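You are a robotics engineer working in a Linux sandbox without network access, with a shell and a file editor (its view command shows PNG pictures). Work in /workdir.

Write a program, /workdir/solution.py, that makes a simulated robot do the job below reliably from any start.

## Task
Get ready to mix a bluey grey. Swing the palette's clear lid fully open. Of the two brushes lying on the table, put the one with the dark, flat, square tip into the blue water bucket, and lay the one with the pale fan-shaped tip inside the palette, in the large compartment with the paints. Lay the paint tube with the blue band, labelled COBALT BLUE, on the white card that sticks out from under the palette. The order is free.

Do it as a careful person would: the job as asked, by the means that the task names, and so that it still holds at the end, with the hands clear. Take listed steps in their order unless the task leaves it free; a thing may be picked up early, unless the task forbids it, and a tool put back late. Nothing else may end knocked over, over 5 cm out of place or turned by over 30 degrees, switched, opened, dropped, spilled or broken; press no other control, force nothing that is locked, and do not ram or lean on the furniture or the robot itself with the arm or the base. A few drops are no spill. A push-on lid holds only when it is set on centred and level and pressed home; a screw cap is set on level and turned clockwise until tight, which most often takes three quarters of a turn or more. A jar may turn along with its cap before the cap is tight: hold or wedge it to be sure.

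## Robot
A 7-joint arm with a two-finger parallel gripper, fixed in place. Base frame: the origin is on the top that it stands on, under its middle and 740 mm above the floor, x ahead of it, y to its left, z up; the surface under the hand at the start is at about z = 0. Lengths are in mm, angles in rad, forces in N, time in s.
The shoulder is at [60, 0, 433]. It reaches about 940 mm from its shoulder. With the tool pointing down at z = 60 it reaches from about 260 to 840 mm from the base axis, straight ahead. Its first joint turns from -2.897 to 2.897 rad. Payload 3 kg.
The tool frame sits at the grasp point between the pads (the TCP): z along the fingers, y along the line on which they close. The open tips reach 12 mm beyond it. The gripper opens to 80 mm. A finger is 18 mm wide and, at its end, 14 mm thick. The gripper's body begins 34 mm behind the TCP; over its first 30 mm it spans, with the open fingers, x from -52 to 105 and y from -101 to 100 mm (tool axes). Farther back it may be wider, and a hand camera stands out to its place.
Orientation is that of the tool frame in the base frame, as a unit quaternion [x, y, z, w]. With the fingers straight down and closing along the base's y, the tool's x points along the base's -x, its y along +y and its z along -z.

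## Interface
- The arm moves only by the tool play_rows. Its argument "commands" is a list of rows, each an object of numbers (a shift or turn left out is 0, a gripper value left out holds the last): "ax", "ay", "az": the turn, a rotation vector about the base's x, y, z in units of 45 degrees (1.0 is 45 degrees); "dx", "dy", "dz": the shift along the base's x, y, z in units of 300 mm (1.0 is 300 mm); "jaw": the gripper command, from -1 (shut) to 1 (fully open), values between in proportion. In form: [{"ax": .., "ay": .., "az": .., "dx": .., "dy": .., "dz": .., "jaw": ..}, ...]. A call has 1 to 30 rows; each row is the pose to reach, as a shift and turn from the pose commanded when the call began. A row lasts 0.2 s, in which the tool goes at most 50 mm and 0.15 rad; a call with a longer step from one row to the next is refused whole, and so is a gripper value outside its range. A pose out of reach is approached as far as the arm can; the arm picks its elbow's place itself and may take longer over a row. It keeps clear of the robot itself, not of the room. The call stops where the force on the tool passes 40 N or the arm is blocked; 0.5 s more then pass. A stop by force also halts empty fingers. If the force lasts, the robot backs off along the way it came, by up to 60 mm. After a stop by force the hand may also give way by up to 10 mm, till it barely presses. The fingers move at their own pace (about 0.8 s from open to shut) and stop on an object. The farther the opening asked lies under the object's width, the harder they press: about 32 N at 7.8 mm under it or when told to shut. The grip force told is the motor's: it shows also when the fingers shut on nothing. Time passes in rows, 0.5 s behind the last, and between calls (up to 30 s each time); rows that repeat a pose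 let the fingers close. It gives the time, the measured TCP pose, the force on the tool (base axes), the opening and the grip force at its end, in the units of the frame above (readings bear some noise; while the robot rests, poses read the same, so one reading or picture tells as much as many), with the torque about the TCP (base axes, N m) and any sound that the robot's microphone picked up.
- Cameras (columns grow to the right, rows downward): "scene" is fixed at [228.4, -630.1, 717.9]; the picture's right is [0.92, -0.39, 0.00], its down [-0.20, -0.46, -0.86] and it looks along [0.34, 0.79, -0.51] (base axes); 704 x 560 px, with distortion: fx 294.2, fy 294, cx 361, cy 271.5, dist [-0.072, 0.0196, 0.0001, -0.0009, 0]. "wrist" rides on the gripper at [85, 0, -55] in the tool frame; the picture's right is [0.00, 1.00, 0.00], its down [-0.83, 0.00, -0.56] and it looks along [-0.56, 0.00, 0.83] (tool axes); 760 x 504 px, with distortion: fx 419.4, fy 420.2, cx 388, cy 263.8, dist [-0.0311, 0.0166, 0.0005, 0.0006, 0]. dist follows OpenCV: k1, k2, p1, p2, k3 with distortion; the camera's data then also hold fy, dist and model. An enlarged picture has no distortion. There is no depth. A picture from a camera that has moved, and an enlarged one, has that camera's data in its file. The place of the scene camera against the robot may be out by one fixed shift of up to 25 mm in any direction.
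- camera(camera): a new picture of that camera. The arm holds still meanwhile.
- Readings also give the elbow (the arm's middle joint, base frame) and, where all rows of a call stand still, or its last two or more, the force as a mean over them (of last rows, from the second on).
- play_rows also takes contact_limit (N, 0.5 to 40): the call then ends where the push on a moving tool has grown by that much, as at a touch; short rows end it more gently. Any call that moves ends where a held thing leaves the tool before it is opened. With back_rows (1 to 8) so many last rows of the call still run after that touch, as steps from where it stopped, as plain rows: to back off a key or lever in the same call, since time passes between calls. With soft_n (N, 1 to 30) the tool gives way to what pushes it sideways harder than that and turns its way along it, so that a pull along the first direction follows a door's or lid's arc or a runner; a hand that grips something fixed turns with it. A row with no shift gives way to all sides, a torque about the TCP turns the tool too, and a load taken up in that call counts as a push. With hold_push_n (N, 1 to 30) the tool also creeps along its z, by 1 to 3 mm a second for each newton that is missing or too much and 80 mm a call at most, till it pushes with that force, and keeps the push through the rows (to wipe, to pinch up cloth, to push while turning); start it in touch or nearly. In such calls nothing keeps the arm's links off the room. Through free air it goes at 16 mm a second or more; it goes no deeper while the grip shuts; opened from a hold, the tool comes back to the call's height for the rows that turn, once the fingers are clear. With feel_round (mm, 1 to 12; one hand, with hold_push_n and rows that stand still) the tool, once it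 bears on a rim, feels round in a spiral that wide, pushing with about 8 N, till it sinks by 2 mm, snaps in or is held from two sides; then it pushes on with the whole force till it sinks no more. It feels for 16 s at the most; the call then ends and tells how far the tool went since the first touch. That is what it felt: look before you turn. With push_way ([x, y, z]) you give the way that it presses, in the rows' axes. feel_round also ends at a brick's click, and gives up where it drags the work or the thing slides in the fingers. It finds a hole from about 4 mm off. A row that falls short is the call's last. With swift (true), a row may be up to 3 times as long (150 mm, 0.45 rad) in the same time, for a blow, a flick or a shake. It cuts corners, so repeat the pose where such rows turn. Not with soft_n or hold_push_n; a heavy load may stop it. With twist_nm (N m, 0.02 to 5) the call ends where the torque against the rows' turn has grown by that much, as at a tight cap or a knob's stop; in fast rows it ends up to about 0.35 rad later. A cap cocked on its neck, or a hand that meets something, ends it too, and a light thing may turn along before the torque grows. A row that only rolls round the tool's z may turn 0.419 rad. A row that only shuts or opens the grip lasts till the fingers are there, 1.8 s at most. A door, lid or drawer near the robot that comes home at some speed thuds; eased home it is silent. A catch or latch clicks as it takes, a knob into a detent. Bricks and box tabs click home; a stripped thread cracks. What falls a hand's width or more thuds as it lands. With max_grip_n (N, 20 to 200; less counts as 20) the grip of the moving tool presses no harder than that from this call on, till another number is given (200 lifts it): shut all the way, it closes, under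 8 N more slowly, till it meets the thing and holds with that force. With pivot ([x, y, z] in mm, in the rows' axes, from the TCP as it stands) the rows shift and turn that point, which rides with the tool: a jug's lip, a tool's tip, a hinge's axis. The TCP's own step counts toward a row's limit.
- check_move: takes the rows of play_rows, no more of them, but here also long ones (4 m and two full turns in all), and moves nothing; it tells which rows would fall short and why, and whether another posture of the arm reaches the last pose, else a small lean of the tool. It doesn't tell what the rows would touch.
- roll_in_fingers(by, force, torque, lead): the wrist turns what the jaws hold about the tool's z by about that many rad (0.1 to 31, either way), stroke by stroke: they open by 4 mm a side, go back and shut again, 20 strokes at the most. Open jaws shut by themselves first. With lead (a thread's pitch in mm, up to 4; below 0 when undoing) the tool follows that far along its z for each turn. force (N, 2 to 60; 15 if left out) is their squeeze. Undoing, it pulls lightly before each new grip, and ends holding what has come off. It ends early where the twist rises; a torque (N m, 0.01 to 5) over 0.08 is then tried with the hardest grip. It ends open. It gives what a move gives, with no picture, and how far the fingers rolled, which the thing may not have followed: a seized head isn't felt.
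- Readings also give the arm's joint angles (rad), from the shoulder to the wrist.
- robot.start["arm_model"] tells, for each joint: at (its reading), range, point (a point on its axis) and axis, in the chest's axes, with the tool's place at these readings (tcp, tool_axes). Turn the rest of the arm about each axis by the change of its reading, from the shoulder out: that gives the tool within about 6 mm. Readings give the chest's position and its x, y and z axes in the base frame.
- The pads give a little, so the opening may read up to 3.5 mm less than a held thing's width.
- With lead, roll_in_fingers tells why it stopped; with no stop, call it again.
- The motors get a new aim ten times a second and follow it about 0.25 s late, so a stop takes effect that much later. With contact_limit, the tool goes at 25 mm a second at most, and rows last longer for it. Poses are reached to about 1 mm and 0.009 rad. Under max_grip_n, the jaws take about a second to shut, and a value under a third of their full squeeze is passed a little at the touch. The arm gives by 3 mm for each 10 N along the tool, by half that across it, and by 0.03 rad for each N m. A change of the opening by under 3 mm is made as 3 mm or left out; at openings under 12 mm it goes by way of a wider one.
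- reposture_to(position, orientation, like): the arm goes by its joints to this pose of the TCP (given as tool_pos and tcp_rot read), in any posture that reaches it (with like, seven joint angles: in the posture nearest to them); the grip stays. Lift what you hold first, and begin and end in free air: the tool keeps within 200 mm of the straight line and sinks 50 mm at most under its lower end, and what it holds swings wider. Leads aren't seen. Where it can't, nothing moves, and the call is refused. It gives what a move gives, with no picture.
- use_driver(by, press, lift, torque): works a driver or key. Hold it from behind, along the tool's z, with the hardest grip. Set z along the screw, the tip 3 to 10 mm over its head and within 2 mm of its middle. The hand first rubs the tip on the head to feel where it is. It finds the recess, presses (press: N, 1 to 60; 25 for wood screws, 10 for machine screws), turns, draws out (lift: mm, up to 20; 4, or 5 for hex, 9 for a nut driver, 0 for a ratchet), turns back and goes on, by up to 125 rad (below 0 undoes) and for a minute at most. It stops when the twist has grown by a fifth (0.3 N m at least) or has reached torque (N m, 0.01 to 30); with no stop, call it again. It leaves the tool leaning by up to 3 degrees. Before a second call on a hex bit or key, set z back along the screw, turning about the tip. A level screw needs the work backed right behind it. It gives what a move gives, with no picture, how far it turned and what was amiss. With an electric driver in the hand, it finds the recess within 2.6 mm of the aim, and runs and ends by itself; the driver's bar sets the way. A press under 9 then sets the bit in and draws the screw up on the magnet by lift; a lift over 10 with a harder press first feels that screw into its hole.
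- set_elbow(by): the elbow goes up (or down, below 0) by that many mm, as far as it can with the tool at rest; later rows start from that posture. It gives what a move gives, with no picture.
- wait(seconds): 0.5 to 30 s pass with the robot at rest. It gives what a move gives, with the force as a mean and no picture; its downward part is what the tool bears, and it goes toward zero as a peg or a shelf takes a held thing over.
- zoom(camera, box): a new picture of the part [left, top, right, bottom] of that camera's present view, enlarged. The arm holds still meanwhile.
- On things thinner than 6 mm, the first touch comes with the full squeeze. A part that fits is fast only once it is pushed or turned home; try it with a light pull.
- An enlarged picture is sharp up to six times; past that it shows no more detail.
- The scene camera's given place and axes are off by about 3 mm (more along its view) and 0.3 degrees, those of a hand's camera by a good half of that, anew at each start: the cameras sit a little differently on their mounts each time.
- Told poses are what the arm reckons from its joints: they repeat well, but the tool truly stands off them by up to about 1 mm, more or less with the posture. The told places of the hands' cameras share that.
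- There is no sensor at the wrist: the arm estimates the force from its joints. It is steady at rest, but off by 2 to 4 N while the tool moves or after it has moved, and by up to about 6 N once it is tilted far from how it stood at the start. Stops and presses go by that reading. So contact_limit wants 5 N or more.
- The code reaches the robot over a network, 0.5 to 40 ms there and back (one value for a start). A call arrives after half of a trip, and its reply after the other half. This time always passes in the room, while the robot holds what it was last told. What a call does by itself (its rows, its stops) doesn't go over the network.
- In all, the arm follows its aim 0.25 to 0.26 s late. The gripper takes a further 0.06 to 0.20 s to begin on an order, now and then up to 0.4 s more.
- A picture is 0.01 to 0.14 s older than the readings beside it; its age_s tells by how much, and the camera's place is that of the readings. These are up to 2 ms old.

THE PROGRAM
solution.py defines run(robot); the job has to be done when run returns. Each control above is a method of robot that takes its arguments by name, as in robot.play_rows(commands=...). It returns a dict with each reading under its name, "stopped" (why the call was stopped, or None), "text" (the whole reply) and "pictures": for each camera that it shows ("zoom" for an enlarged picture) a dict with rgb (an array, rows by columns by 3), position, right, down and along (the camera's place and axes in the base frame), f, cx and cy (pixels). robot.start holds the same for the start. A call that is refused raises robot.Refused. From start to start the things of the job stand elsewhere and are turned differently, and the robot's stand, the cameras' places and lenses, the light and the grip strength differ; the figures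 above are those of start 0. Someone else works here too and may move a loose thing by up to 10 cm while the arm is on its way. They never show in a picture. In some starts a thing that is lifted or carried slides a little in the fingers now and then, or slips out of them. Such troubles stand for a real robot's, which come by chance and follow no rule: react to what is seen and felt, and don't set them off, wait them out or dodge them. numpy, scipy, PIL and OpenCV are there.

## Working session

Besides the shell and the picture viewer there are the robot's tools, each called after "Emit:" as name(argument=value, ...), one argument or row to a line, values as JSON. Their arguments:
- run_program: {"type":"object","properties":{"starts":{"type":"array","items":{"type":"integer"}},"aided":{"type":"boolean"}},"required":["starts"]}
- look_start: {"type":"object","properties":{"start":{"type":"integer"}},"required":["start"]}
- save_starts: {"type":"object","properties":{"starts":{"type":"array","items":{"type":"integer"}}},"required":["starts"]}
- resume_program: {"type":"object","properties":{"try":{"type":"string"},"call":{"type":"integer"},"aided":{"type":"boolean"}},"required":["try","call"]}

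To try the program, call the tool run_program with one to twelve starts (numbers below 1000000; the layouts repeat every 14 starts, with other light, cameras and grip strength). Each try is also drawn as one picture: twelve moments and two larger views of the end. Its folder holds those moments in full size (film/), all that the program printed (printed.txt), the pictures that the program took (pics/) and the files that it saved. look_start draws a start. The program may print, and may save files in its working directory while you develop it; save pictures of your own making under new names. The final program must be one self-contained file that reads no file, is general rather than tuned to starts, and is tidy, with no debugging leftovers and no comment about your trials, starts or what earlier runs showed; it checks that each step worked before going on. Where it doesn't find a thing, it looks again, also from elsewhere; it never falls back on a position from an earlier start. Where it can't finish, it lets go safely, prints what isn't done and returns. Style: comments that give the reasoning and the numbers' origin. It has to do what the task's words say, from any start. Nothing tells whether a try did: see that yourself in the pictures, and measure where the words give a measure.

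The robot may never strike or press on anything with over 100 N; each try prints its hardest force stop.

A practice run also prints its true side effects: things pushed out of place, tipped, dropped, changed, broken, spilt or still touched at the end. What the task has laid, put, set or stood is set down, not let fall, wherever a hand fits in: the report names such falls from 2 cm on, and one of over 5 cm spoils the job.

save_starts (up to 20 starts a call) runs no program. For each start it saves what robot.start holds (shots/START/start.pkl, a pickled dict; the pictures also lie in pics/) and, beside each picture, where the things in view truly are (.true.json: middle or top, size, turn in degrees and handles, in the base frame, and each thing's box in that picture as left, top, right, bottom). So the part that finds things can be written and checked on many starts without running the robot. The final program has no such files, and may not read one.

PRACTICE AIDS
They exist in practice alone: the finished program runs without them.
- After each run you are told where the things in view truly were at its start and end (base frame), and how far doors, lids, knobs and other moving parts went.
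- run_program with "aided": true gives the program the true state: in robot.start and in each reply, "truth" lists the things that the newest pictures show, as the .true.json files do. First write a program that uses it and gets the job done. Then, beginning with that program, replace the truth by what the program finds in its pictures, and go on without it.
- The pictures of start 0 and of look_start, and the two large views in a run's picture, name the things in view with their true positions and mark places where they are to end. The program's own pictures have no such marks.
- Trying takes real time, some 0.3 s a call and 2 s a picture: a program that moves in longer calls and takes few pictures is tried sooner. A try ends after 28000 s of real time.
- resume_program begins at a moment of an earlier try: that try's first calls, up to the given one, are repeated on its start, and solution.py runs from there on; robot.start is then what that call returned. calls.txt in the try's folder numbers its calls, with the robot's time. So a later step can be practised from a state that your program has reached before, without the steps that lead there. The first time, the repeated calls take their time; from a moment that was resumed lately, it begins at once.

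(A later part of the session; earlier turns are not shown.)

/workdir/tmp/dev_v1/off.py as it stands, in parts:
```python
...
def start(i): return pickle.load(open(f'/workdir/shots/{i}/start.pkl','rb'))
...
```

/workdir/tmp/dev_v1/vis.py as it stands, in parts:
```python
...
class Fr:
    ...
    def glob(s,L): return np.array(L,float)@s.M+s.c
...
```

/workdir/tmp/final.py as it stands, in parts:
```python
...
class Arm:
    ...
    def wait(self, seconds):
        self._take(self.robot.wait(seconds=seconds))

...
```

View /workdir/runs/037_start242/film.png

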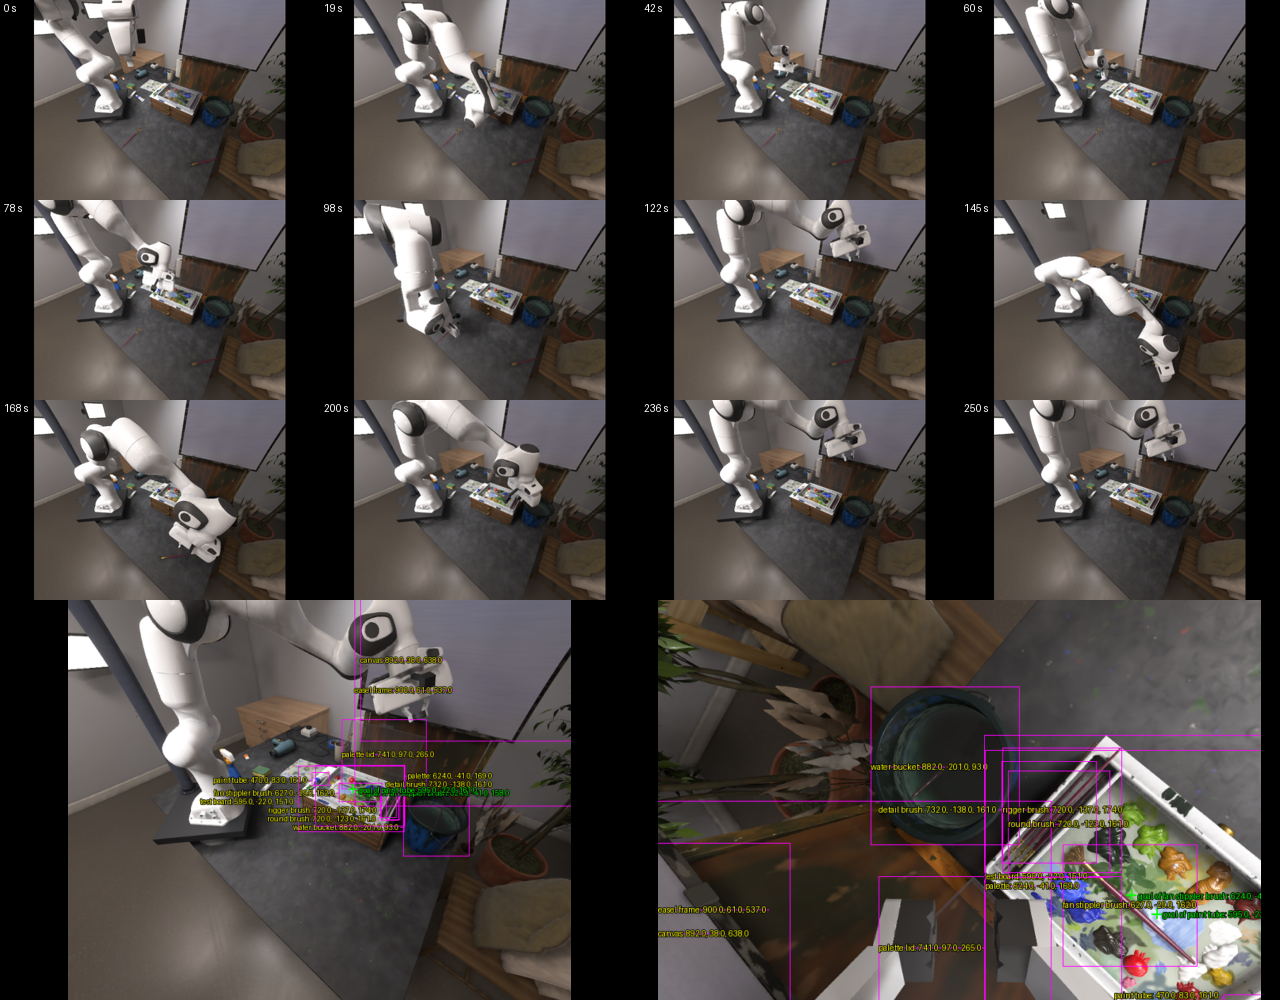

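Emit:
run_program(
  starts=[247,248,249,250,251,252,253],
  aided=false,
)

```text
start 247: the program ran to its end; ended at 318 s after 212 calls; force stops 0; side effects: none; picture: runs/038_start247/film.png
truly, at the start (base frame, mm): palette lid middle [409.0, -471.0, 197.0], turned to 0.3 degrees (shut 0.0, open 109.0); flat brush middle [75.0, -511.0, 5.0], turned -136.0 degrees; water bucket middle [444.0, -782.0, 93.0], turned 177.0 degrees; fan stippler brush middle [66.0, -317.0, 4.0], turned -98.0 degrees; palette top [412.0, -470.0, 158.0], turned -175.0 degrees; paint tube middle [300.0, -75.0, 8.0], turned -180.0 degrees; test board middle [405.0, -437.0, 151.0], turned -175.0 degrees; canvas middle [657.0, -604.0, 638.0], turned -175.0 degrees; easel frame middle [680.0, -594.0, 537.0], turned to 0.0 degrees (shut 0.0, open 7.0)
truly, at the end (base frame, mm): palette lid middle [592.0, -456.0, 265.0], turned to 109.0 degrees (shut 0.0, open 109.0); flat brush middle [390.0, -750.0, 99.0], turned -38.0 degrees; water bucket middle [444.0, -782.0, 93.0], turned 177.0 degrees; fan stippler brush middle [421.0, -462.0, 162.0], turned -86.0 degrees; palette top [412.0, -470.0, 158.0], turned -175.0 degrees; test board middle [405.0, -437.0, 151.0], turned -175.0 degrees; rigger brush middle [411.0, -606.0, 174.0], turned 5.0 degrees; detail brush middle [420.0, -615.0, 161.0], turned 5.0 degrees; round brush middle [422.0, -596.0, 161.0], turned 5.0 degrees; canvas middle [657.0, -604.0, 638.0], turned -175.0 degrees; easel frame middle [680.0, -594.0, 537.0], turned to 0.0 degrees (shut 0.0, open 7.0); palette middle [412.0, -470.0, 169.0], turned -175.0 degrees
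truly, parts that move: palette lid turns from 0 (shut) to 109 (open) degrees: 0.3 at the start, 0.3 to 109 on the way, 109 at the end; easel frame turns from 0 (shut) to 7 (open) degrees: 0 at the start, 0 to 0 on the way, 0 at the end; upper paint drawer slides from 0 (shut) to 155 (open) mm: 0 at the start, 0 to 0 on the way, 0 at the end; lower paint drawer slides from 0 (shut) to 155 (open) mm: 0 at the start, 0 to 0 on the way, 0 at the end; bucket handle turns from -36 (shut) to 100 (open) degrees: -36 at the start, -36 to -36 on the way, -36 at the end

start 248: the program ran to its end; ended at 213 s after 149 calls; force stops 0; side effects: none; picture: runs/038_start248/film.png
truly, at the start (base frame, mm): palette lid middle [409.0, -571.0, 197.0], turned to 0.3 degrees (shut 0.0, open 109.0); flat brush middle [91.0, -623.0, 5.0], turned -41.0 degrees; water bucket middle [481.0, -866.0, 93.0], turned -175.0 degrees; fan stippler brush middle [74.0, -281.0, 4.0], turned 152.0 degrees; palette top [412.0, -570.0, 158.0], turned -175.0 degrees; paint tube middle [300.0, -175.0, 8.0], turned -180.0 degrees; test board middle [405.0, -537.0, 151.0], turned -175.0 degrees
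truly, at the end (base frame, mm): palette lid middle [592.0, -556.0, 265.0], turned to 109.0 degrees (shut 0.0, open 109.0); flat brush middle [430.0, -842.0, 98.0], turned -13.0 degrees; water bucket middle [481.0, -866.0, 93.0], turned -175.0 degrees; fan stippler brush middle [421.0, -565.0, 162.0], turned -85.0 degrees; palette top [412.0, -570.0, 158.0], turned -175.0 degrees; paint tube middle [397.0, -374.0, 161.0], turned -85.0 degrees; test board middle [405.0, -537.0, 151.0], turned -175.0 degrees; canvas middle [657.0, -704.0, 638.0], turned -175.0 degrees; easel frame middle [680.0, -694.0, 537.0], turned to 0.0 degrees (shut 0.0, open 7.0); rigger brush middle [412.0, -706.0, 174.0], turned 5.0 degrees; round brush middle [422.0, -696.0, 161.0], turned 5.0 degrees; detail brush middle [420.0, -716.0, 161.0], turned 5.0 degrees; palette middle [412.0, -570.0, 169.0], turned -175.0 degrees
truly, parts that move: palette lid turns from 0 (shut) to 109 (open) degrees: 0.3 at the start, 0.3 to 109 on the way, 109 at the end; easel frame turns from 0 (shut) to 7 (open) degrees: 0 at the start, 0 to 0 on the way, 0 at the end; strut wing nut turns from 0 (shut) to 180 (open) degrees: 0 at the start, 0 to 0 on the way, 0 at the end; upper paint drawer slides from 0 (shut) to 155 (open) mm: 0 at the start, 0 to 0 on the way, 0 at the end; bucket handle turns from -36 (shut) to 100 (open) degrees: -36 at the start, -36 to -36 on the way, -36 at the end; lower paint drawer slides from 0 (shut) to 155 (open) mm: 0 at the start, 0 to 0 on the way, 0 at the end; water mister trigger turns from 0 (shut) to 20 (open) degrees: -0 at the start, -0 to -0 on the way, -0 at the end

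start 249: the program ran to its end; ended at 216 s after 164 calls; force stops 0; side effects: none; picture: runs/038_start249/film.png
truly, at the start (base frame, mm): palette lid middle [834.0, -256.0, 197.0], turned to 0.3 degrees (shut 0.0, open 109.0); flat brush middle [686.0, -467.0, 5.0], turned -179.0 degrees; water bucket middle [1094.0, -413.0, 93.0], turned -130.0 degrees; fan stippler brush middle [328.0, -399.0, 4.0], turned 20.0 degrees; palette top [836.0, -254.0, 158.0], turned -130.0 degrees; paint tube middle [477.0, -53.0, 8.0], turned -135.0 degrees; test board middle [807.0, -235.0, 151.0], turned -130.0 degrees
truly, at the end (base frame, mm): palette lid middle [953.0, -116.0, 265.0], turned to 109.0 degrees (shut 0.0, open 109.0); water bucket middle [1094.0, -413.0, 93.0], turned -130.0 degrees; fan stippler brush middle [839.0, -247.0, 162.0], turned -40.0 degrees; palette top [836.0, -253.0, 158.0], turned -130.0 degrees; paint tube middle [679.0, -131.0, 161.0], turned -39.0 degrees; test board middle [807.0, -235.0, 151.0], turned -130.0 degrees; rigger brush middle [932.0, -349.0, 174.0], turned 50.0 degrees; palette middle [836.0, -253.0, 169.0], turned -130.0 degrees; round brush middle [931.0, -335.0, 161.0], turned 50.0 degrees; detail brush middle [944.0, -350.0, 161.0], turned 50.0 degrees; easel frame middle [1112.0, -151.0, 537.0], turned to 0.0 degrees (shut 0.0, open 7.0); upper paint drawer middle [796.0, -252.0, 95.0], slid to 0.0 (shut 0.0, open 155.0); tube cap middle [645.0, -173.0, 168.0], turned -39.0 degrees; canvas middle [1104.0, -174.0, 638.0], turned -130.0 degrees; paint chest middle [817.0, -227.0, 74.0], turned -130.0 degrees; lower paint drawer middle [796.0, -252.0, 29.0], slid to 0.0 (shut 0.0, open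 155.0)
truly, parts that move: palette lid turns from 0 (shut) to 109 (open) degrees: 0.3 at the start, 0.3 to 109 on the way, 109 at the end; easel frame turns from 0 (shut) to 7 (open) degrees: 0 at the start, 0 to 0 on the way, 0 at the end; strut wing nut turns from 0 (shut) to 180 (open) degrees: 0 at the start, 0 to 0 on the way, 0 at the end; upper paint drawer slides from 0 (shut) to 155 (open) mm: 0 at the start, 0 to 0 on the way, 0 at the end; lower paint drawer slides from 0 (shut) to 155 (open) mm: 0 at the start, 0 to 0 on the way, 0 at the end; bucket handle turns from -36 (shut) to 100 (open) degrees: -36 at the start, -36 to -36 on the way, -36 at the end; water mister trigger turns from 0 (shut) to 20 (open) degrees: -0 at the start, -0 to -0 on the way, -0 at the end

start 250: the program ran to its end; ended at 257 s after 177 calls; force stops 0; side effects: none; picture: runs/038_start250/film.png
truly, at the start (base frame, mm): palette lid middle [622.0, -43.0, 197.0], turned to 0.3 degrees (shut 0.0, open 109.0); flat brush middle [503.0, -221.0, 5.0], turned -52.0 degrees; water bucket middle [891.0, -215.0, 93.0], turned -46.0 degrees; fan stippler brush middle [356.0, -302.0, 4.0], turned -150.0 degrees; palette top [624.0, -41.0, 158.0], turned -130.0 degrees; paint tube middle [265.0, 159.0, 8.0], turned -135.0 degrees; test board middle [595.0, -22.0, 151.0], turned -130.0 degrees
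truly, at the end (base frame, mm): palette lid middle [741.0, 96.0, 265.0], turned to 109.0 degrees (shut 0.0, open 109.0); flat brush middle [822.0, -227.0, 101.0], turned 27.0 degrees; water bucket middle [891.0, -215.0, 93.0], turned -46.0 degrees; fan stippler brush middle [623.0, -33.0, 162.0], turned -37.0 degrees; palette top [624.0, -41.0, 158.0], turned -130.0 degrees; paint tube middle [468.0, 84.0, 161.0], turned -42.0 degrees; test board middle [595.0, -22.0, 151.0], turned -130.0 degrees; canvas middle [892.0, 38.0, 638.0], turned -130.0 degrees; easel frame middle [900.0, 61.0, 537.0], turned to 0.0 degrees (shut 0.0, open 7.0); rigger brush middle [720.0, -138.0, 174.0], turned 50.0 degrees; detail brush middle [732.0, -138.0, 161.0], turned 50.0 degrees; round brush middle [720.0, -123.0, 161.0], turned 50.0 degrees; palette middle [624.0, -41.0, 169.0], turned -130.0 degrees
truly, parts that move: palette lid turns from 0 (shut) to 109 (open) degrees: 0.3 at the start, 0.3 to 109 on the way, 109 at the end; easel frame turns from 0 (shut) to 7 (open) degrees: 0 at the start, 0 to 0 on the way, 0 at the end; upper paint drawer slides from 0 (shut) to 155 (open) mm: 0 at the start, 0 to 0 on the way, 0 at the end; lower paint drawer slides from 0 (shut) to 155 (open) mm: 0 at the start, 0 to 0 on the way, 0 at the end; bucket handle turns from -36 (shut) to 100 (open) degrees: -36 at the start, -36 to -36 on the way, -36 at the end

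start 251: the program ran to its end; ended at 232 s after 150 calls; force stops 0; side effects: none; picture: runs/038_start251/film.png
truly, at the start (base frame, mm): palette lid middle [421.0, 409.0, 197.0], turned to 0.3 degrees (shut 0.0, open 109.0); flat brush middle [423.0, 173.0, 5.0], turned 15.0 degrees; water bucket middle [727.0, 518.0, 93.0], turned -3.0 degrees; fan stippler brush middle [279.0, 24.0, 4.0], turned -176.0 degrees; palette top [420.0, 412.0, 158.0], turned -85.0 degrees; paint tube middle [25.0, 300.0, 8.0], turned -90.0 degrees; test board middle [387.0, 405.0, 151.0], turned -85.0 degrees
truly, at the end (base frame, mm): palette lid middle [406.0, 592.0, 265.0], turned to 109.0 degrees (shut 0.0, open 109.0); flat brush middle [715.0, 445.0, 102.0], turned 91.0 degrees; water bucket middle [727.0, 518.0, 93.0], turned -3.0 degrees; fan stippler brush middle [412.0, 423.0, 162.0], turned 7.0 degrees; palette top [420.0, 412.0, 158.0], turned -85.0 degrees; paint tube middle [220.0, 382.0, 161.0], turned -176.0 degrees; test board middle [387.0, 405.0, 151.0], turned -85.0 degrees; easel frame middle [544.0, 680.0, 537.0], turned to 0.0 degrees (shut 0.0, open 7.0); canvas middle [554.0, 657.0, 638.0], turned -85.0 degrees; rigger brush middle [556.0, 411.0, 174.0], turned 95.0 degrees; round brush middle [546.0, 422.0, 161.0], turned 95.0 degrees; detail brush middle [566.0, 420.0, 161.0], turned 95.0 degrees; palette middle [420.0, 412.0, 169.0], turned -85.0 degrees; upper paint drawer middle [390.0, 385.0, 95.0], slid to 0.0 (shut 0.0, open 155.0)
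truly, parts that move: palette lid turns from 0 (shut) to 109 (open) degrees: 0.3 at the start, 0.3 to 109 on the way, 109 at the end; easel frame turns from 0 (shut) to 7 (open) degrees: 0 at the start, 0 to 0 on the way, 0 at the end; upper paint drawer slides from 0 (shut) to 155 (open) mm: 0 at the start, 0 to 0 on the way, 0 at the end; bucket handle turns from -36 (shut) to 100 (open) degrees: -36 at the start, -36 to -36 on the way, -36 at the end; lower paint drawer slides from 0 (shut) to 155 (open) mm: 0 at the start, 0 to 0 on the way, 0 at the end; water mister trigger turns from 0 (shut) to 20 (open) degrees: -0 at the start, -0 to -0 on the way, -0 at the end

start 252: the program ran to its end; ended at 235 s after 168 calls; force stops 0; side effects: none; picture: runs/038_start252/film.png
truly, at the start (base frame, mm): palette lid middle [587.0, -8.0, 197.0], turned to 0.3 degrees (shut 0.0, open 109.0); flat brush middle [613.0, -454.0, 5.0], turned -56.0 degrees; water bucket middle [798.0, -251.0, 93.0], turned -124.0 degrees; fan stippler brush middle [250.0, -115.0, 4.0], turned 7.0 degrees; palette top [588.0, -6.0, 158.0], turned -130.0 degrees; paint tube middle [230.0, 194.0, 8.0], turned -135.0 degrees; test board middle [560.0, 13.0, 151.0], turned -130.0 degrees; strut wing nut middle [737.0, 291.0, 363.0], turned to 0.0 degrees (shut 0.0, open 180.0)
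truly, at the end (base frame, mm): palette lid middle [709.0, 133.0, 265.0], turned to 109.0 degrees (shut 0.0, open 109.0); flat brush middle [731.0, -253.0, 100.0], turned 9.0 degrees; water bucket middle [798.0, -251.0, 93.0], turned -124.0 degrees; fan stippler brush middle [598.0, 3.0, 162.0], turned -39.0 degrees; palette top [593.0, -5.0, 158.0], turned -130.0 degrees; test board middle [564.0, 14.0, 151.0], turned -130.0 degrees; rigger brush middle [691.0, -99.0, 173.0], turned 50.0 degrees; detail brush middle [701.0, -101.0, 161.0], turned 50.0 degrees; round brush middle [689.0, -86.0, 161.0], turned 50.0 degrees; palette middle [593.0, -5.0, 169.0], turned -130.0 degrees
truly, parts that move: palette lid turns from 0 (shut) to 109 (open) degrees: 0.3 at the start, 0.3 to 109 on the way, 109 at the end; strut wing nut turns from 0 (shut) to 180 (open) degrees: 0 at the start, 0 to 0 on the way, 0 at the end; easel frame turns from 0 (shut) to 7 (open) degrees: 0 at the start, 0 to 0 on the way, 0 at the end; upper paint drawer slides from 0 (shut) to 155 (open) mm: 0 at the start, 0 to 0 on the way, 0 at the end; lower paint drawer slides from 0 (shut) to 155 (open) mm: 0 at the start, 0 to 0 on the way, 0 at the end; bucket handle turns from -36 (shut) to 100 (open) degrees: -36 at the start, -36 to -36 on the way, -36 at the end

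start 253: the program ran to its end; ended at 241 s after 159 calls; force stops 0; side effects: none; picture: runs/038_start253/film.png
truly, at the start (base frame, mm): palette lid middle [622.0, -43.0, 197.0], turned to 0.3 degrees (shut 0.0, open 109.0); flat brush middle [519.0, -379.0, 5.0], turned 119.0 degrees; water bucket middle [878.0, -218.0, 93.0], turned -139.0 degrees; fan stippler brush middle [155.0, -175.0, 4.0], turned -116.0 degrees; palette top [624.0, -41.0, 158.0], turned -130.0 degrees; paint tube middle [265.0, 159.0, 8.0], turned -135.0 degrees; test board middle [595.0, -22.0, 151.0], turned -130.0 degrees; canvas middle [892.0, 38.0, 638.0], turned -130.0 degrees; easel frame middle [900.0, 61.0, 537.0], turned to 0.0 degrees (shut 0.0, open 7.0)
truly, at the end (base frame, mm): palette lid middle [741.0, 97.0, 265.0], turned to 109.0 degrees (shut 0.0, open 109.0); flat brush middle [810.0, -229.0, 101.0], turned 21.0 degrees; water bucket middle [878.0, -218.0, 93.0], turned -139.0 degrees; fan stippler brush middle [624.0, -31.0, 162.0], turned -37.0 degrees; palette top [624.0, -41.0, 158.0], turned -130.0 degrees; paint tube middle [470.0, 82.0, 161.0], turned -42.0 degrees; test board middle [595.0, -22.0, 151.0], turned -130.0 degrees; canvas middle [892.0, 38.0, 638.0], turned -130.0 degrees; easel frame middle [900.0, 61.0, 537.0], turned to 0.0 degrees (shut 0.0, open 7.0); rigger brush middle [720.0, -138.0, 174.0], turned 50.0 degrees; detail brush middle [732.0, -138.0, 161.0], turned 50.0 degrees; round brush middle [720.0, -123.0, 161.0], turned 50.0 degrees; palette middle [624.0, -41.0, 169.0], turned -130.0 degrees
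truly, parts that move: palette lid turns from 0 (shut) to 109 (open) degrees: 0.3 at the start, 0.3 to 109 on the way, 109 at the end; easel frame turns from 0 (shut) to 7 (open) degrees: 0 at the start, 0 to 0 on the way, 0 at the end; upper paint drawer slides from 0 (shut) to 155 (open) mm: 0 at the start, 0 to 0 on the way, 0 at the end; lower paint drawer slides from 0 (shut) to 155 (open) mm: 0 at the start, 0 to 0 on the way, 0 at the end; bucket handle turns from -36 (shut) to 100 (open) degrees: -36 at the start, -36 to -36 on the way, -36 at the end
```

```bash
cd /workdir; cat runs/038_*/printed.txt; cat > dev/calls.py <<'EOF'
import glob,sys,re
for r in sorted(sum((glob.glob(f'/workdir/runs/{p}_*') for p in sys.argv[1:]),[])):
    C=[l.split() for l in open(r+'/calls.txt')]
    s=''.join({'reposture_to':'r','camera':'c','play_rows':'p','check_move':'K','wait':'W'}[c[3]] for c in C)
    out=[]
    for m in re.finditer(r'K(p+)(c?)(p*)(W?)',s):
        a,c,b,w=len(m[1]),m[2],len(m[3]),m[4]
        out.append(f"{m.start()+1}:p{a}{c}{'p%d'%b if b else ''}{w}")
    print(r[-3:],'waits',s.count('W'),' '.join(out))
EOF
python3 dev/calls.py 037 038
python3 - <<'EOF'
import glob
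from PIL import Image
ims=[]
for r in ('038_start247','038_start252'):
    fs=sorted(glob.glob(f'/workdir/runs/{r}/pics/*wrist.png'))
    ims+=[Image.open(f).convert('RGB').resize((570,378)) for f in fs[-5:-3]]
o=Image.new('RGB',(1140,756))
for k,i in enumerate(ims): o.paste(i,(k%2*570,k//2*378))
o.save('/workdir/tmp/m.png')
EOF
```

```text
240 waits 4 11:p5W 30:p3cp3 61:p4cp3 96:p4cp2 115:p4cp3 135:p4cp3
241 waits 4 9:p5W 30:p3cp3 61:p4cp3 77:p5 89:p4cp3 104:p4cp3 141:p4cp3 151:p3W 169:p4cp3
242 waits 5 9:p5W 29:p3cp3 60:p4cp3 96:p4cp3 106:p3W 124:p4cp3
243 waits 4 9:p5W 30:p3cp3 68:p4cp3 106:p4cp3
244 waits 5 11:p5W 30:p3cp3 62:p4cp3 98:p4cp3 110:p3W 128:p4cp3
245 waits 4 9:p5W 31:p3cp3 48:p3cp3 77:p4cp3 113:p4cp3 134:p4cp3
246 waits 5 9:p5W 28:p3cp3 59:p4cp3 97:p4cp2 166:p4cp3 176:p3W 196:p4cp3
247 waits 4 10:p5W 31:p3cp3 49:p3cp3 68:p3cp3 100:p5 115:p4cp3 152:p4cp3 174:p4cp3
248 waits 4 9:p5W 28:p3cp3 72:p4cp3 108:p4cp3
249 waits 5 9:p5W 28:p3cp3 57:p4cp3 94:p4cp3 105:p3W 124:p4cp3
250 waits 5 9:p5W 28:p3cp3 58:p4cp2 72:p4cp3 106:p4cp3 116:p3W 136:p4cp3
251 waits 4 11:p5W 40:p3cp3 71:p4cp3 109:p4cp3
252 waits 4 11:p5W 38:p3cp3 68:p4cp3 87:p4cp3 128:p4cp3
253 waits 4 10:p5W 29:p3cp3 61:p4cp3 97:p4cp3 120:p4cp3
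```

View /workdir/tmp/m.png

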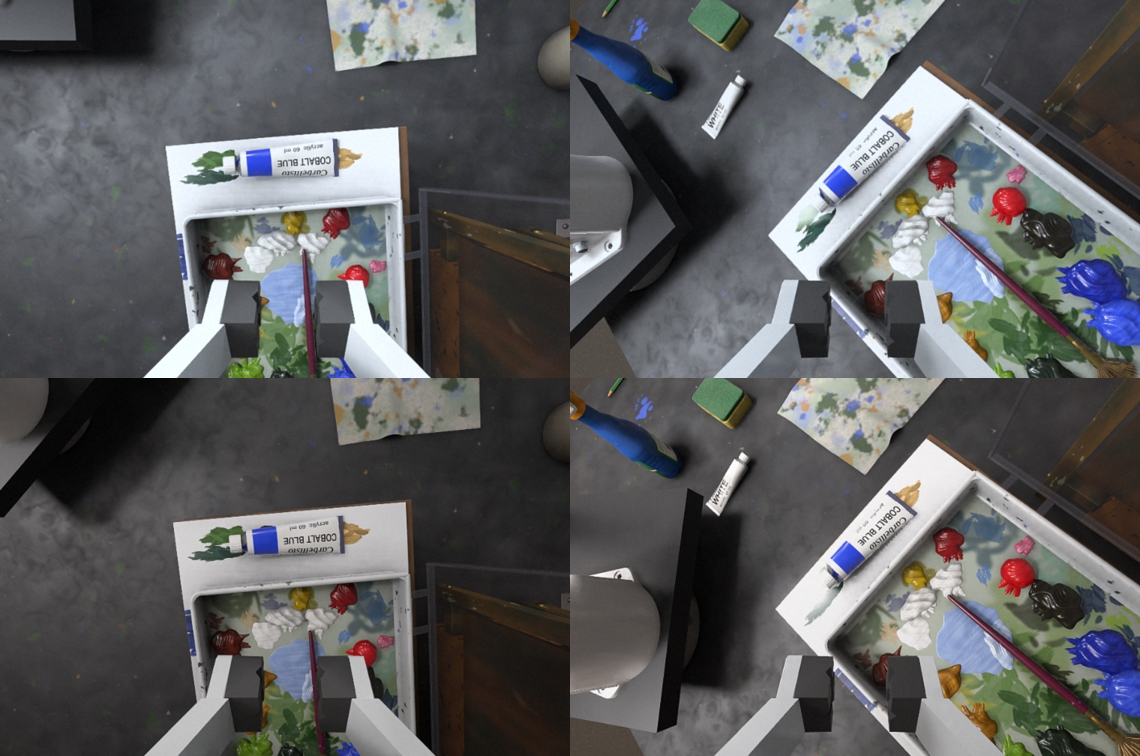

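```bash
cd /workdir; sed -n '130,150p' runs/038_start249/calls.txt | tr '\n' ';'; echo; sed -n '8,40p' runs/038_start252/calls.txt | tr '\n' ';'; echo; sed -n '104,128p' runs/037_start241/calls.txt | tr '\n' ';'
cat > solution.py <<'EOF'
def show(o):
    print(o["time"], o["tool_pos"], o["gripper_width"], o["stopped"], [(t["name"], t["centre"], t.get("tilt")) for t in o.get("truth", []) if t["name"] == "flat brush"])
def run(robot):
    show(robot.start)
    show(robot.camera(camera="wrist"))
    show(robot.camera(camera="scene"))
EOF
```

```text
130 175.6 s play_rows;131 176.7 s play_rows;132 178.2 s play_rows;133 180.8 s reposture_to;134 182.1 s reposture_to;135 183.8 s reposture_to;136 185.5 s reposture_to;137 186.6 s reposture_to;138 187.6 s reposture_to;139 188.6 s reposture_to;140 188.6 s check_move;141 188.6 s camera;142 190.8 s play_rows;143 193.3 s play_rows;144 194.3 s play_rows;145 195.5 s wait;146 197.2 s play_rows;147 199.6 s reposture_to;148 199.6 s camera;149 200.0 s camera;150 202.2 s reposture_to;
8 13.7 s reposture_to;9 15.2 s reposture_to;10 16.7 s reposture_to;11 16.7 s check_move;12 17.4 s play_rows;13 19.9 s play_rows;14 22.2 s play_rows;15 27.3 s play_rows;16 31.4 s play_rows;17 33.0 s wait;18 34.1 s play_rows;19 35.4 s reposture_to;20 36.6 s reposture_to;21 36.6 s camera;22 38.3 s reposture_to;23 38.3 s camera;24 40.5 s reposture_to;25 40.5 s camera;26 42.9 s reposture_to;27 42.9 s camera;28 44.7 s reposture_to;29 46.4 s reposture_to;30 48.0 s reposture_to;31 48.0 s camera;32 49.6 s reposture_to;33 49.6 s camera;34 51.5 s play_rows;35 52.8 s reposture_to;36 54.6 s reposture_to;37 56.3 s reposture_to;38 56.3 s check_move;39 57.4 s play_rows;40 59.8 s play_rows;
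104 142.9 s check_move;105 144.1 s play_rows;106 146.6 s play_rows;107 148.5 s play_rows;108 149.2 s play_rows;109 149.2 s camera;110 150.4 s play_rows;111 151.6 s play_rows;112 153.1 s play_rows;113 155.5 s reposture_to;114 156.8 s reposture_to;115 159.2 s reposture_to;116 159.3 s check_move;117 159.3 s camera;118 161.7 s play_rows;119 163.2 s play_rows;120 166.6 s play_rows;121 166.6 s camera;122 168.6 s reposture_to;123 170.0 s reposture_to;124 171.3 s reposture_to;125 171.3 s camera;126 173.2 s reposture_to;127 174.9 s reposture_to;128 174.9 s camera;
```

Emit:
resume_program(
  try="037_start242",
  call=146,
  aided=true,
)

```text
start 242: the program crashed; ended at 223 s after 1 calls; force stops 0; side effects: none; picture: runs/039_start242/film.png
truly, at the start (base frame, mm): palette lid middle [622.0, -43.0, 197.0], turned to 0.3 degrees (shut 0.0, open 109.0); flat brush middle [674.0, -498.0, 5.0], turned -179.0 degrees; water bucket middle [882.0, -201.0, 93.0], turned -130.0 degrees; fan stippler brush middle [212.0, -271.0, 4.0], turned 45.0 degrees; palette top [624.0, -41.0, 158.0], turned -130.0 degrees; paint tube middle [265.0, 159.0, 8.0], turned -135.0 degrees; test board middle [595.0, -22.0, 151.0], turned -130.0 degrees
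truly, at the end (base frame, mm): palette lid middle [741.0, 97.0, 265.0], turned to 109.0 degrees (shut 0.0, open 109.0); flat brush middle [926.0, -227.0, 89.0], turned -152.0 degrees; water bucket middle [882.0, -201.0, 93.0], turned -130.0 degrees; fan stippler brush middle [627.0, -29.0, 162.0], turned -40.0 degrees; palette top [624.0, -41.0, 158.0], turned -130.0 degrees; paint tube middle [470.0, 83.0, 161.0], turned -42.0 degrees; test board middle [595.0, -22.0, 151.0], turned -130.0 degrees; bucket handle middle [945.0, -255.0, 110.0], turned to -36.0 degrees (shut -36.0, open 100.0); palette middle [624.0, -41.0, 169.0], turned -130.0 degrees; upper paint drawer middle [583.0, -39.0, 95.0], slid to 0.0 (shut 0.0, open 155.0); paint chest middle [605.0, -14.0, 74.0], turned -130.0 degrees; lower paint drawer middle [583.0, -39.0, 29.0], slid to 0.0 (shut 0.0, open 155.0)
truly, parts that move: palette lid turns from 0 (shut) to 109 (open) degrees: 0.3 at the start, 0.3 to 109 on the way, 109 at the end; easel frame turns from 0 (shut) to 7 (open) degrees: 0 at the start, 0 to 0 on the way, 0 at the end; upper paint drawer slides from 0 (shut) to 155 (open) mm: 0 at the start, 0 to 0 on the way, 0 at the end; lower paint drawer slides from 0 (shut) to 155 (open) mm: 0 at the start, 0 to 0 on the way, 0 at the end; bucket handle turns from -36 (shut) to 100 (open) degrees: -36 at the start, -36 to -36 on the way, -36 at the end
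223.2 [891.5, -229.0, 189.9] 18.2 None [('flat brush', [926.0, -227.0, 89.0], 57)]
Traceback (most recent call last):
  File "solution.py", line 5, in run
    show(robot.camera(camera="wrist"))
    ~~~~^^^^^^^^^^^^^^^^^^^^^^^^^^^^^^
  File "solution.py", line 2, in show
    print(o["time"], o["tool_pos"], o["gripper_width"], o["stopped"], [(t["name"], t["centre"], t.get("tilt")) for t in o.get("truth", []) if t["name"] == "flat brush"])
          ~^^^^^^^^
KeyError: 'time'
```

```bash
cd /workdir; cat > solution.py <<'EOF'
def run(robot):
    o = robot.start
    print(o["tool_pos"], o["gripper_width"], o["stopped"], o["force"])
    for o in (o, robot.wait(seconds=1), robot.camera(camera="wrist"), robot.camera(camera="scene")):
        print([(t["name"], t["centre"], t.get("tilt")) for t in o.get("truth", []) if t["name"] in ("flat brush", "fan stippler brush")])
EOF
```

```text
(no output)
```

Emit:
resume_program(
  try="038_start249",
  call=144,
  aided=true,
)

```text
start 249: the program ran to its end; ended at 196 s after 3 calls; force stops 0; side effects: none; picture: runs/040_start249/film.png
truly, at the start (base frame, mm): palette lid middle [834.0, -256.0, 197.0], turned to 0.3 degrees (shut 0.0, open 109.0); flat brush middle [686.0, -467.0, 5.0], turned -179.0 degrees; water bucket middle [1094.0, -413.0, 93.0], turned -130.0 degrees; fan stippler brush middle [328.0, -399.0, 4.0], turned 20.0 degrees; palette top [836.0, -254.0, 158.0], turned -130.0 degrees; paint tube middle [477.0, -53.0, 8.0], turned -135.0 degrees; test board middle [807.0, -235.0, 151.0], turned -130.0 degrees
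truly, at the end (base frame, mm): palette lid middle [953.0, -116.0, 265.0], turned to 109.0 degrees (shut 0.0, open 109.0); water bucket middle [1094.0, -413.0, 93.0], turned -130.0 degrees; fan stippler brush middle [839.0, -247.0, 162.0], turned -40.0 degrees; paint tube middle [679.0, -131.0, 161.0], turned -39.0 degrees; test board middle [807.0, -235.0, 151.0], turned -130.0 degrees; rigger brush middle [932.0, -349.0, 174.0], turned 50.0 degrees; round brush middle [931.0, -335.0, 161.0], turned 50.0 degrees; detail brush middle [944.0, -350.0, 161.0], turned 50.0 degrees; palette middle [836.0, -253.0, 169.0], turned -130.0 degrees; upper paint drawer middle [796.0, -252.0, 95.0], slid to 0.0 (shut 0.0, open 155.0); paint chest middle [817.0, -227.0, 74.0], turned -130.0 degrees; lower paint drawer middle [796.0, -252.0, 29.0], slid to 0.0 (shut 0.0, open 155.0); bucket handle middle [1157.0, -467.0, 110.0], turned to -36.0 degrees (shut -36.0, open 100.0); tube cap middle [645.0, -173.0, 168.0], turned -39.0 degrees; easel frame middle [1112.0, -151.0, 537.0], turned to 0.0 degrees (shut 0.0, open 7.0)
truly, parts that move: palette lid turns from 0 (shut) to 109 (open) degrees: 0.3 at the start, 0.3 to 109 on the way, 109 at the end; easel frame turns from 0 (shut) to 7 (open) degrees: 0 at the start, 0 to 0 on the way, 0 at the end; strut wing nut turns from 0 (shut) to 180 (open) degrees: 0 at the start, 0 to 0 on the way, 0 at the end; upper paint drawer slides from 0 (shut) to 155 (open) mm: 0 at the start, 0 to 0 on the way, 0 at the end; lower paint drawer slides from 0 (shut) to 155 (open) mm: 0 at the start, 0 to 0 on the way, 0 at the end; water mister trigger turns from 0 (shut) to 20 (open) degrees: -0 at the start, -0 to -0 on the way, -0 at the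 end; bucket handle turns from -36 (shut) to 100 (open) degrees: -36 at the start, -36 to -36 on the way, -36 at the end
[914.7, -345.6, 230.6] 17.6 None [-1.4, -1.2, 0.1]
[('flat brush', [1097.0, -418.0, 62.0], 145), ('fan stippler brush', [839.0, -247.0, 162.0], 0)]
[('flat brush', [1098.0, -418.0, 61.0], 146), ('fan stippler brush', [839.0, -247.0, 162.0], 0)]
[('flat brush', [1098.0, -418.0, 61.0], 146), ('fan stippler brush', [839.0, -247.0, 162.0], 0)]
[('fan stippler brush', [839.0, -247.0, 162.0], 0)]
```

Emit:
resume_program(
  try="038_start252",
  call=18,
  aided=true,
)

```text
start 252: the program ran to its end; ended at 36 s after 3 calls; force stops 0; side effects: none; picture: runs/041_start252/film.png
truly, at the start (base frame, mm): palette lid middle [587.0, -8.0, 197.0], turned to 0.3 degrees (shut 0.0, open 109.0); flat brush middle [613.0, -454.0, 5.0], turned -56.0 degrees; water bucket middle [798.0, -251.0, 93.0], turned -124.0 degrees; fan stippler brush middle [250.0, -115.0, 4.0], turned 7.0 degrees; palette top [588.0, -6.0, 158.0], turned -130.0 degrees; paint tube middle [230.0, 194.0, 8.0], turned -135.0 degrees; test board middle [560.0, 13.0, 151.0], turned -130.0 degrees; strut wing nut middle [737.0, 291.0, 363.0], turned to 0.0 degrees (shut 0.0, open 180.0)
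truly, at the end (base frame, mm): palette lid middle [705.0, 132.0, 265.0], turned to 109.0 degrees (shut 0.0, open 109.0); flat brush middle [613.0, -454.0, 5.0], turned -56.0 degrees; water bucket middle [798.0, -251.0, 93.0], turned -124.0 degrees; fan stippler brush middle [250.0, -115.0, 4.0], turned 7.0 degrees; palette top [589.0, -6.0, 158.0], turned -130.0 degrees; paint tube middle [230.0, 194.0, 8.0], turned -135.0 degrees; test board middle [560.0, 13.0, 151.0], turned -130.0 degrees; palette middle [589.0, -6.0, 169.0], turned -130.0 degrees; rigger brush middle [685.0, -102.0, 174.0], turned 50.0 degrees; round brush middle [684.0, -87.0, 161.0], turned 50.0 degrees; easel frame middle [865.0, 96.0, 537.0], turned to 0.0 degrees (shut 0.0, open 7.0); detail brush middle [697.0, -103.0, 161.0], turned 50.0 degrees; upper paint drawer middle [548.0, -4.0, 95.0], slid to 0.0 (shut 0.0, open 155.0); paint chest middle [569.0, 21.0, 74.0], turned -130.0 degrees; canvas middle [856.0, 73.0, 638.0], turned -130.0 degrees; lower paint drawer middle [548.0, -4.0, 29.0], slid to 0.0 (shut 0.0, open 155.0)
truly, parts that move: palette lid turns from 0 (shut) to 109 (open) degrees: 0.3 at the start, 0.3 to 109 on the way, 109 at the end; strut wing nut turns from 0 (shut) to 180 (open) degrees: 0 at the start, 0 to 0 on the way, 0 at the end; easel frame turns from 0 (shut) to 7 (open) degrees: 0 at the start, 0 to 0 on the way, 0 at the end; upper paint drawer slides from 0 (shut) to 155 (open) mm: 0 at the start, 0 to 0 on the way, 0 at the end; lower paint drawer slides from 0 (shut) to 155 (open) mm: 0 at the start, 0 to 0 on the way, 0 at the end; bucket handle turns from -36 (shut) to 100 (open) degrees: -36 at the start, -36 to -36 on the way, -36 at the end
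[628.8, 43.0, 393.9] 0.0 None [-1.2, -2.0, -2.4]
[('flat brush', [613.0, -454.0, 5.0], 0), ('fan stippler brush', [250.0, -115.0, 4.0], 0)]
[('flat brush', [613.0, -454.0, 5.0], 0), ('fan stippler brush', [250.0, -115.0, 4.0], 0)]
[('flat brush', [613.0, -454.0, 5.0], 0), ('fan stippler brush', [250.0, -115.0, 4.0], 0)]
[('flat brush', [613.0, -454.0, 5.0], 0), ('fan stippler brush', [250.0, -115.0, 4.0], 0)]
```

Emit:
resume_program(
  try="037_start241",
  call=119,
  aided=true,
)

```text
start 241: the program ran to its end; ended at 165 s after 3 calls; force stops 0; side effects: none; picture: runs/042_start241/film.png
truly, at the start (base frame, mm): palette lid middle [409.0, -471.0, 197.0], turned to 0.3 degrees (shut 0.0, open 109.0); flat brush middle [87.0, -666.0, 5.0], turned 175.0 degrees; water bucket middle [481.0, -766.0, 93.0], turned -175.0 degrees; fan stippler brush middle [-3.0, -326.0, 4.0], turned 66.0 degrees; palette top [412.0, -470.0, 158.0], turned -175.0 degrees; paint tube middle [300.0, -75.0, 8.0], turned -180.0 degrees; test board middle [405.0, -437.0, 151.0], turned -175.0 degrees
truly, at the end (base frame, mm): palette lid middle [592.0, -456.0, 265.0], turned to 109.0 degrees (shut 0.0, open 109.0); flat brush middle [87.0, -666.0, 5.0], turned 175.0 degrees; water bucket middle [481.0, -766.0, 93.0], turned -175.0 degrees; fan stippler brush middle [414.0, -467.0, 162.0], turned -82.0 degrees; palette top [412.0, -470.0, 158.0], turned -175.0 degrees; paint tube middle [391.0, -270.0, 161.0], turned -86.0 degrees; test board middle [405.0, -437.0, 151.0], turned -175.0 degrees; palette middle [412.0, -470.0, 169.0], turned -175.0 degrees; paint chest middle [417.0, -438.0, 74.0], turned -175.0 degrees; round brush middle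 [422.0, -596.0, 161.0], turned 5.0 degrees; rigger brush middle [412.0, -606.0, 174.0], turned 5.0 degrees; detail brush middle [420.0, -616.0, 161.0], turned 5.0 degrees; tube cap middle [336.0, -274.0, 168.0], turned -86.0 degrees; bucket handle middle [488.0, -849.0, 110.0], turned to -36.0 degrees (shut -36.0, open 100.0)
truly, parts that move: palette lid turns from 0 (shut) to 109 (open) degrees: 0.3 at the start, 0.3 to 109 on the way, 109 at the end; easel frame turns from 0 (shut) to 7 (open) degrees: 0 at the start, 0 to 0 on the way, 0 at the end; upper paint drawer slides from 0 (shut) to 155 (open) mm: 0 at the start, 0 to 0 on the way, 0 at the end; lower paint drawer slides from 0 (shut) to 155 (open) mm: 0 at the start, 0 to 0 on the way, 0 at the end; bucket handle turns from -36 (shut) to 100 (open) degrees: -36 at the start, -36 to -36 on the way, -36 at the end
[421.3, -473.5, 183.2] 0.0 stopped in row 6: the held thing left the tool; the commanded pose is now the measured one [-0.6, -0.9, -0.2]
[('flat brush', [87.0, -666.0, 5.0], 0), ('fan stippler brush', [414.0, -467.0, 162.0], 180)]
[('flat brush', [87.0, -666.0, 5.0], 0), ('fan stippler brush', [414.0, -467.0, 162.0], 180)]
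[('flat brush', [87.0, -666.0, 5.0], 0), ('fan stippler brush', [414.0, -467.0, 162.0], 180)]
[('flat brush', [87.0, -666.0, 5.0], 0), ('fan stippler brush', [414.0, -467.0, 162.0], 180)]
```

```bash
cd /workdir; cp tmp/final_v2.py solution.py; cmp solution.py runs/038_start253/solution.py && echo restored
```

```text
restored
```

```bash
cd /workdir && wc -l solution.py && cmp solution.py tmp/final_v2.py && cmp solution.py runs/038_start253/solution.py && echo same && python3 -m py_compile solution.py && echo compiles; grep -nE "open\(|pickle|truth|imwrite|DEV|\.save\(" solution.py | head; for d in runs/*_start24[0-9] runs/*_start25[0-3]; do echo "== $d $(cmp -s $d/solution.py solution.py && echo same || echo differs)"; cat $d/printed.txt | head -8; done
```

```text
2032 solution.py
same
compiles
== runs/037_start240 same
== runs/037_start241 same
== runs/037_start242 same
== runs/037_start243 same
== runs/037_start244 same
== runs/037_start245 same
== runs/037_start246 same
== runs/038_start247 same
== runs/038_start248 same
== runs/038_start249 same
== runs/039_start242 differs
223.2 [891.5, -229.0, 189.9] 18.2 None [('flat brush', [926.0, -227.0, 89.0], 57)]
Traceback (most recent call last):
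  File "solution.py", line 5, in run
    show(robot.camera(camera="wrist"))
== runs/040_start249 differs
[914.7, -345.6, 230.6] 17.6 None [-1.4, -1.2, 0.1]
[('flat brush', [1097.0, -418.0, 62.0], 145), ('fan stippler brush', [839.0, -247.0, 162.0], 0)]
[('flat brush', [1098.0, -418.0, 61.0], 146), ('fan stippler brush', [839.0, -247.0, 162.0], 0)]
[('flat brush', [1098.0, -418.0, 61.0], 146), ('fan stippler brush', [839.0, -247.0, 162.0], 0)]
[('fan stippler brush', [839.0, -247.0, 162.0], 0)]
== runs/042_start241 differs
[421.3, -473.5, 183.2] 0.0 stopped in row 6: the held thing left the tool; the commanded pose is now the measured one [-0.6, -0.9, -0.2]
[('flat brush', [87.0, -666.0, 5.0], 0), ('fan stippler brush', [414.0, -467.0, 162.0], 180)]
[('flat brush', [87.0, -666.0, 5.0], 0), ('fan stippler brush', [414.0, -467.0, 162.0], 180)]
[('flat brush', [87.0, -666.0, 5.0], 0), ('fan stippler brush', [414.0, -467.0, 162.0], 180)]
[('flat brush', [87.0, -666.0, 5.0], 0), ('fan stippler brush', [414.0, -467.0, 162.0], 180)]
== runs/038_start250 same
== runs/038_start251 same
== runs/038_start252 same
== runs/038_start253 same
== runs/041_start252 differs
[628.8, 43.0, 393.9] 0.0 None [-1.2, -2.0, -2.4]
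[('flat brush', [613.0, -454.0, 5.0], 0), ('fan stippler brush', [250.0, -115.0, 4.0], 0)]
[('flat brush', [613.0, -454.0, 5.0], 0), ('fan stippler brush', [250.0, -115.0, 4.0], 0)]
[('flat brush', [613.0, -454.0, 5.0], 0), ('fan stippler brush', [250.0, -115.0, 4.0], 0)]
[('flat brush', [613.0, -454.0, 5.0], 0), ('fan stippler brush', [250.0, -115.0, 4.0], 0)]
```

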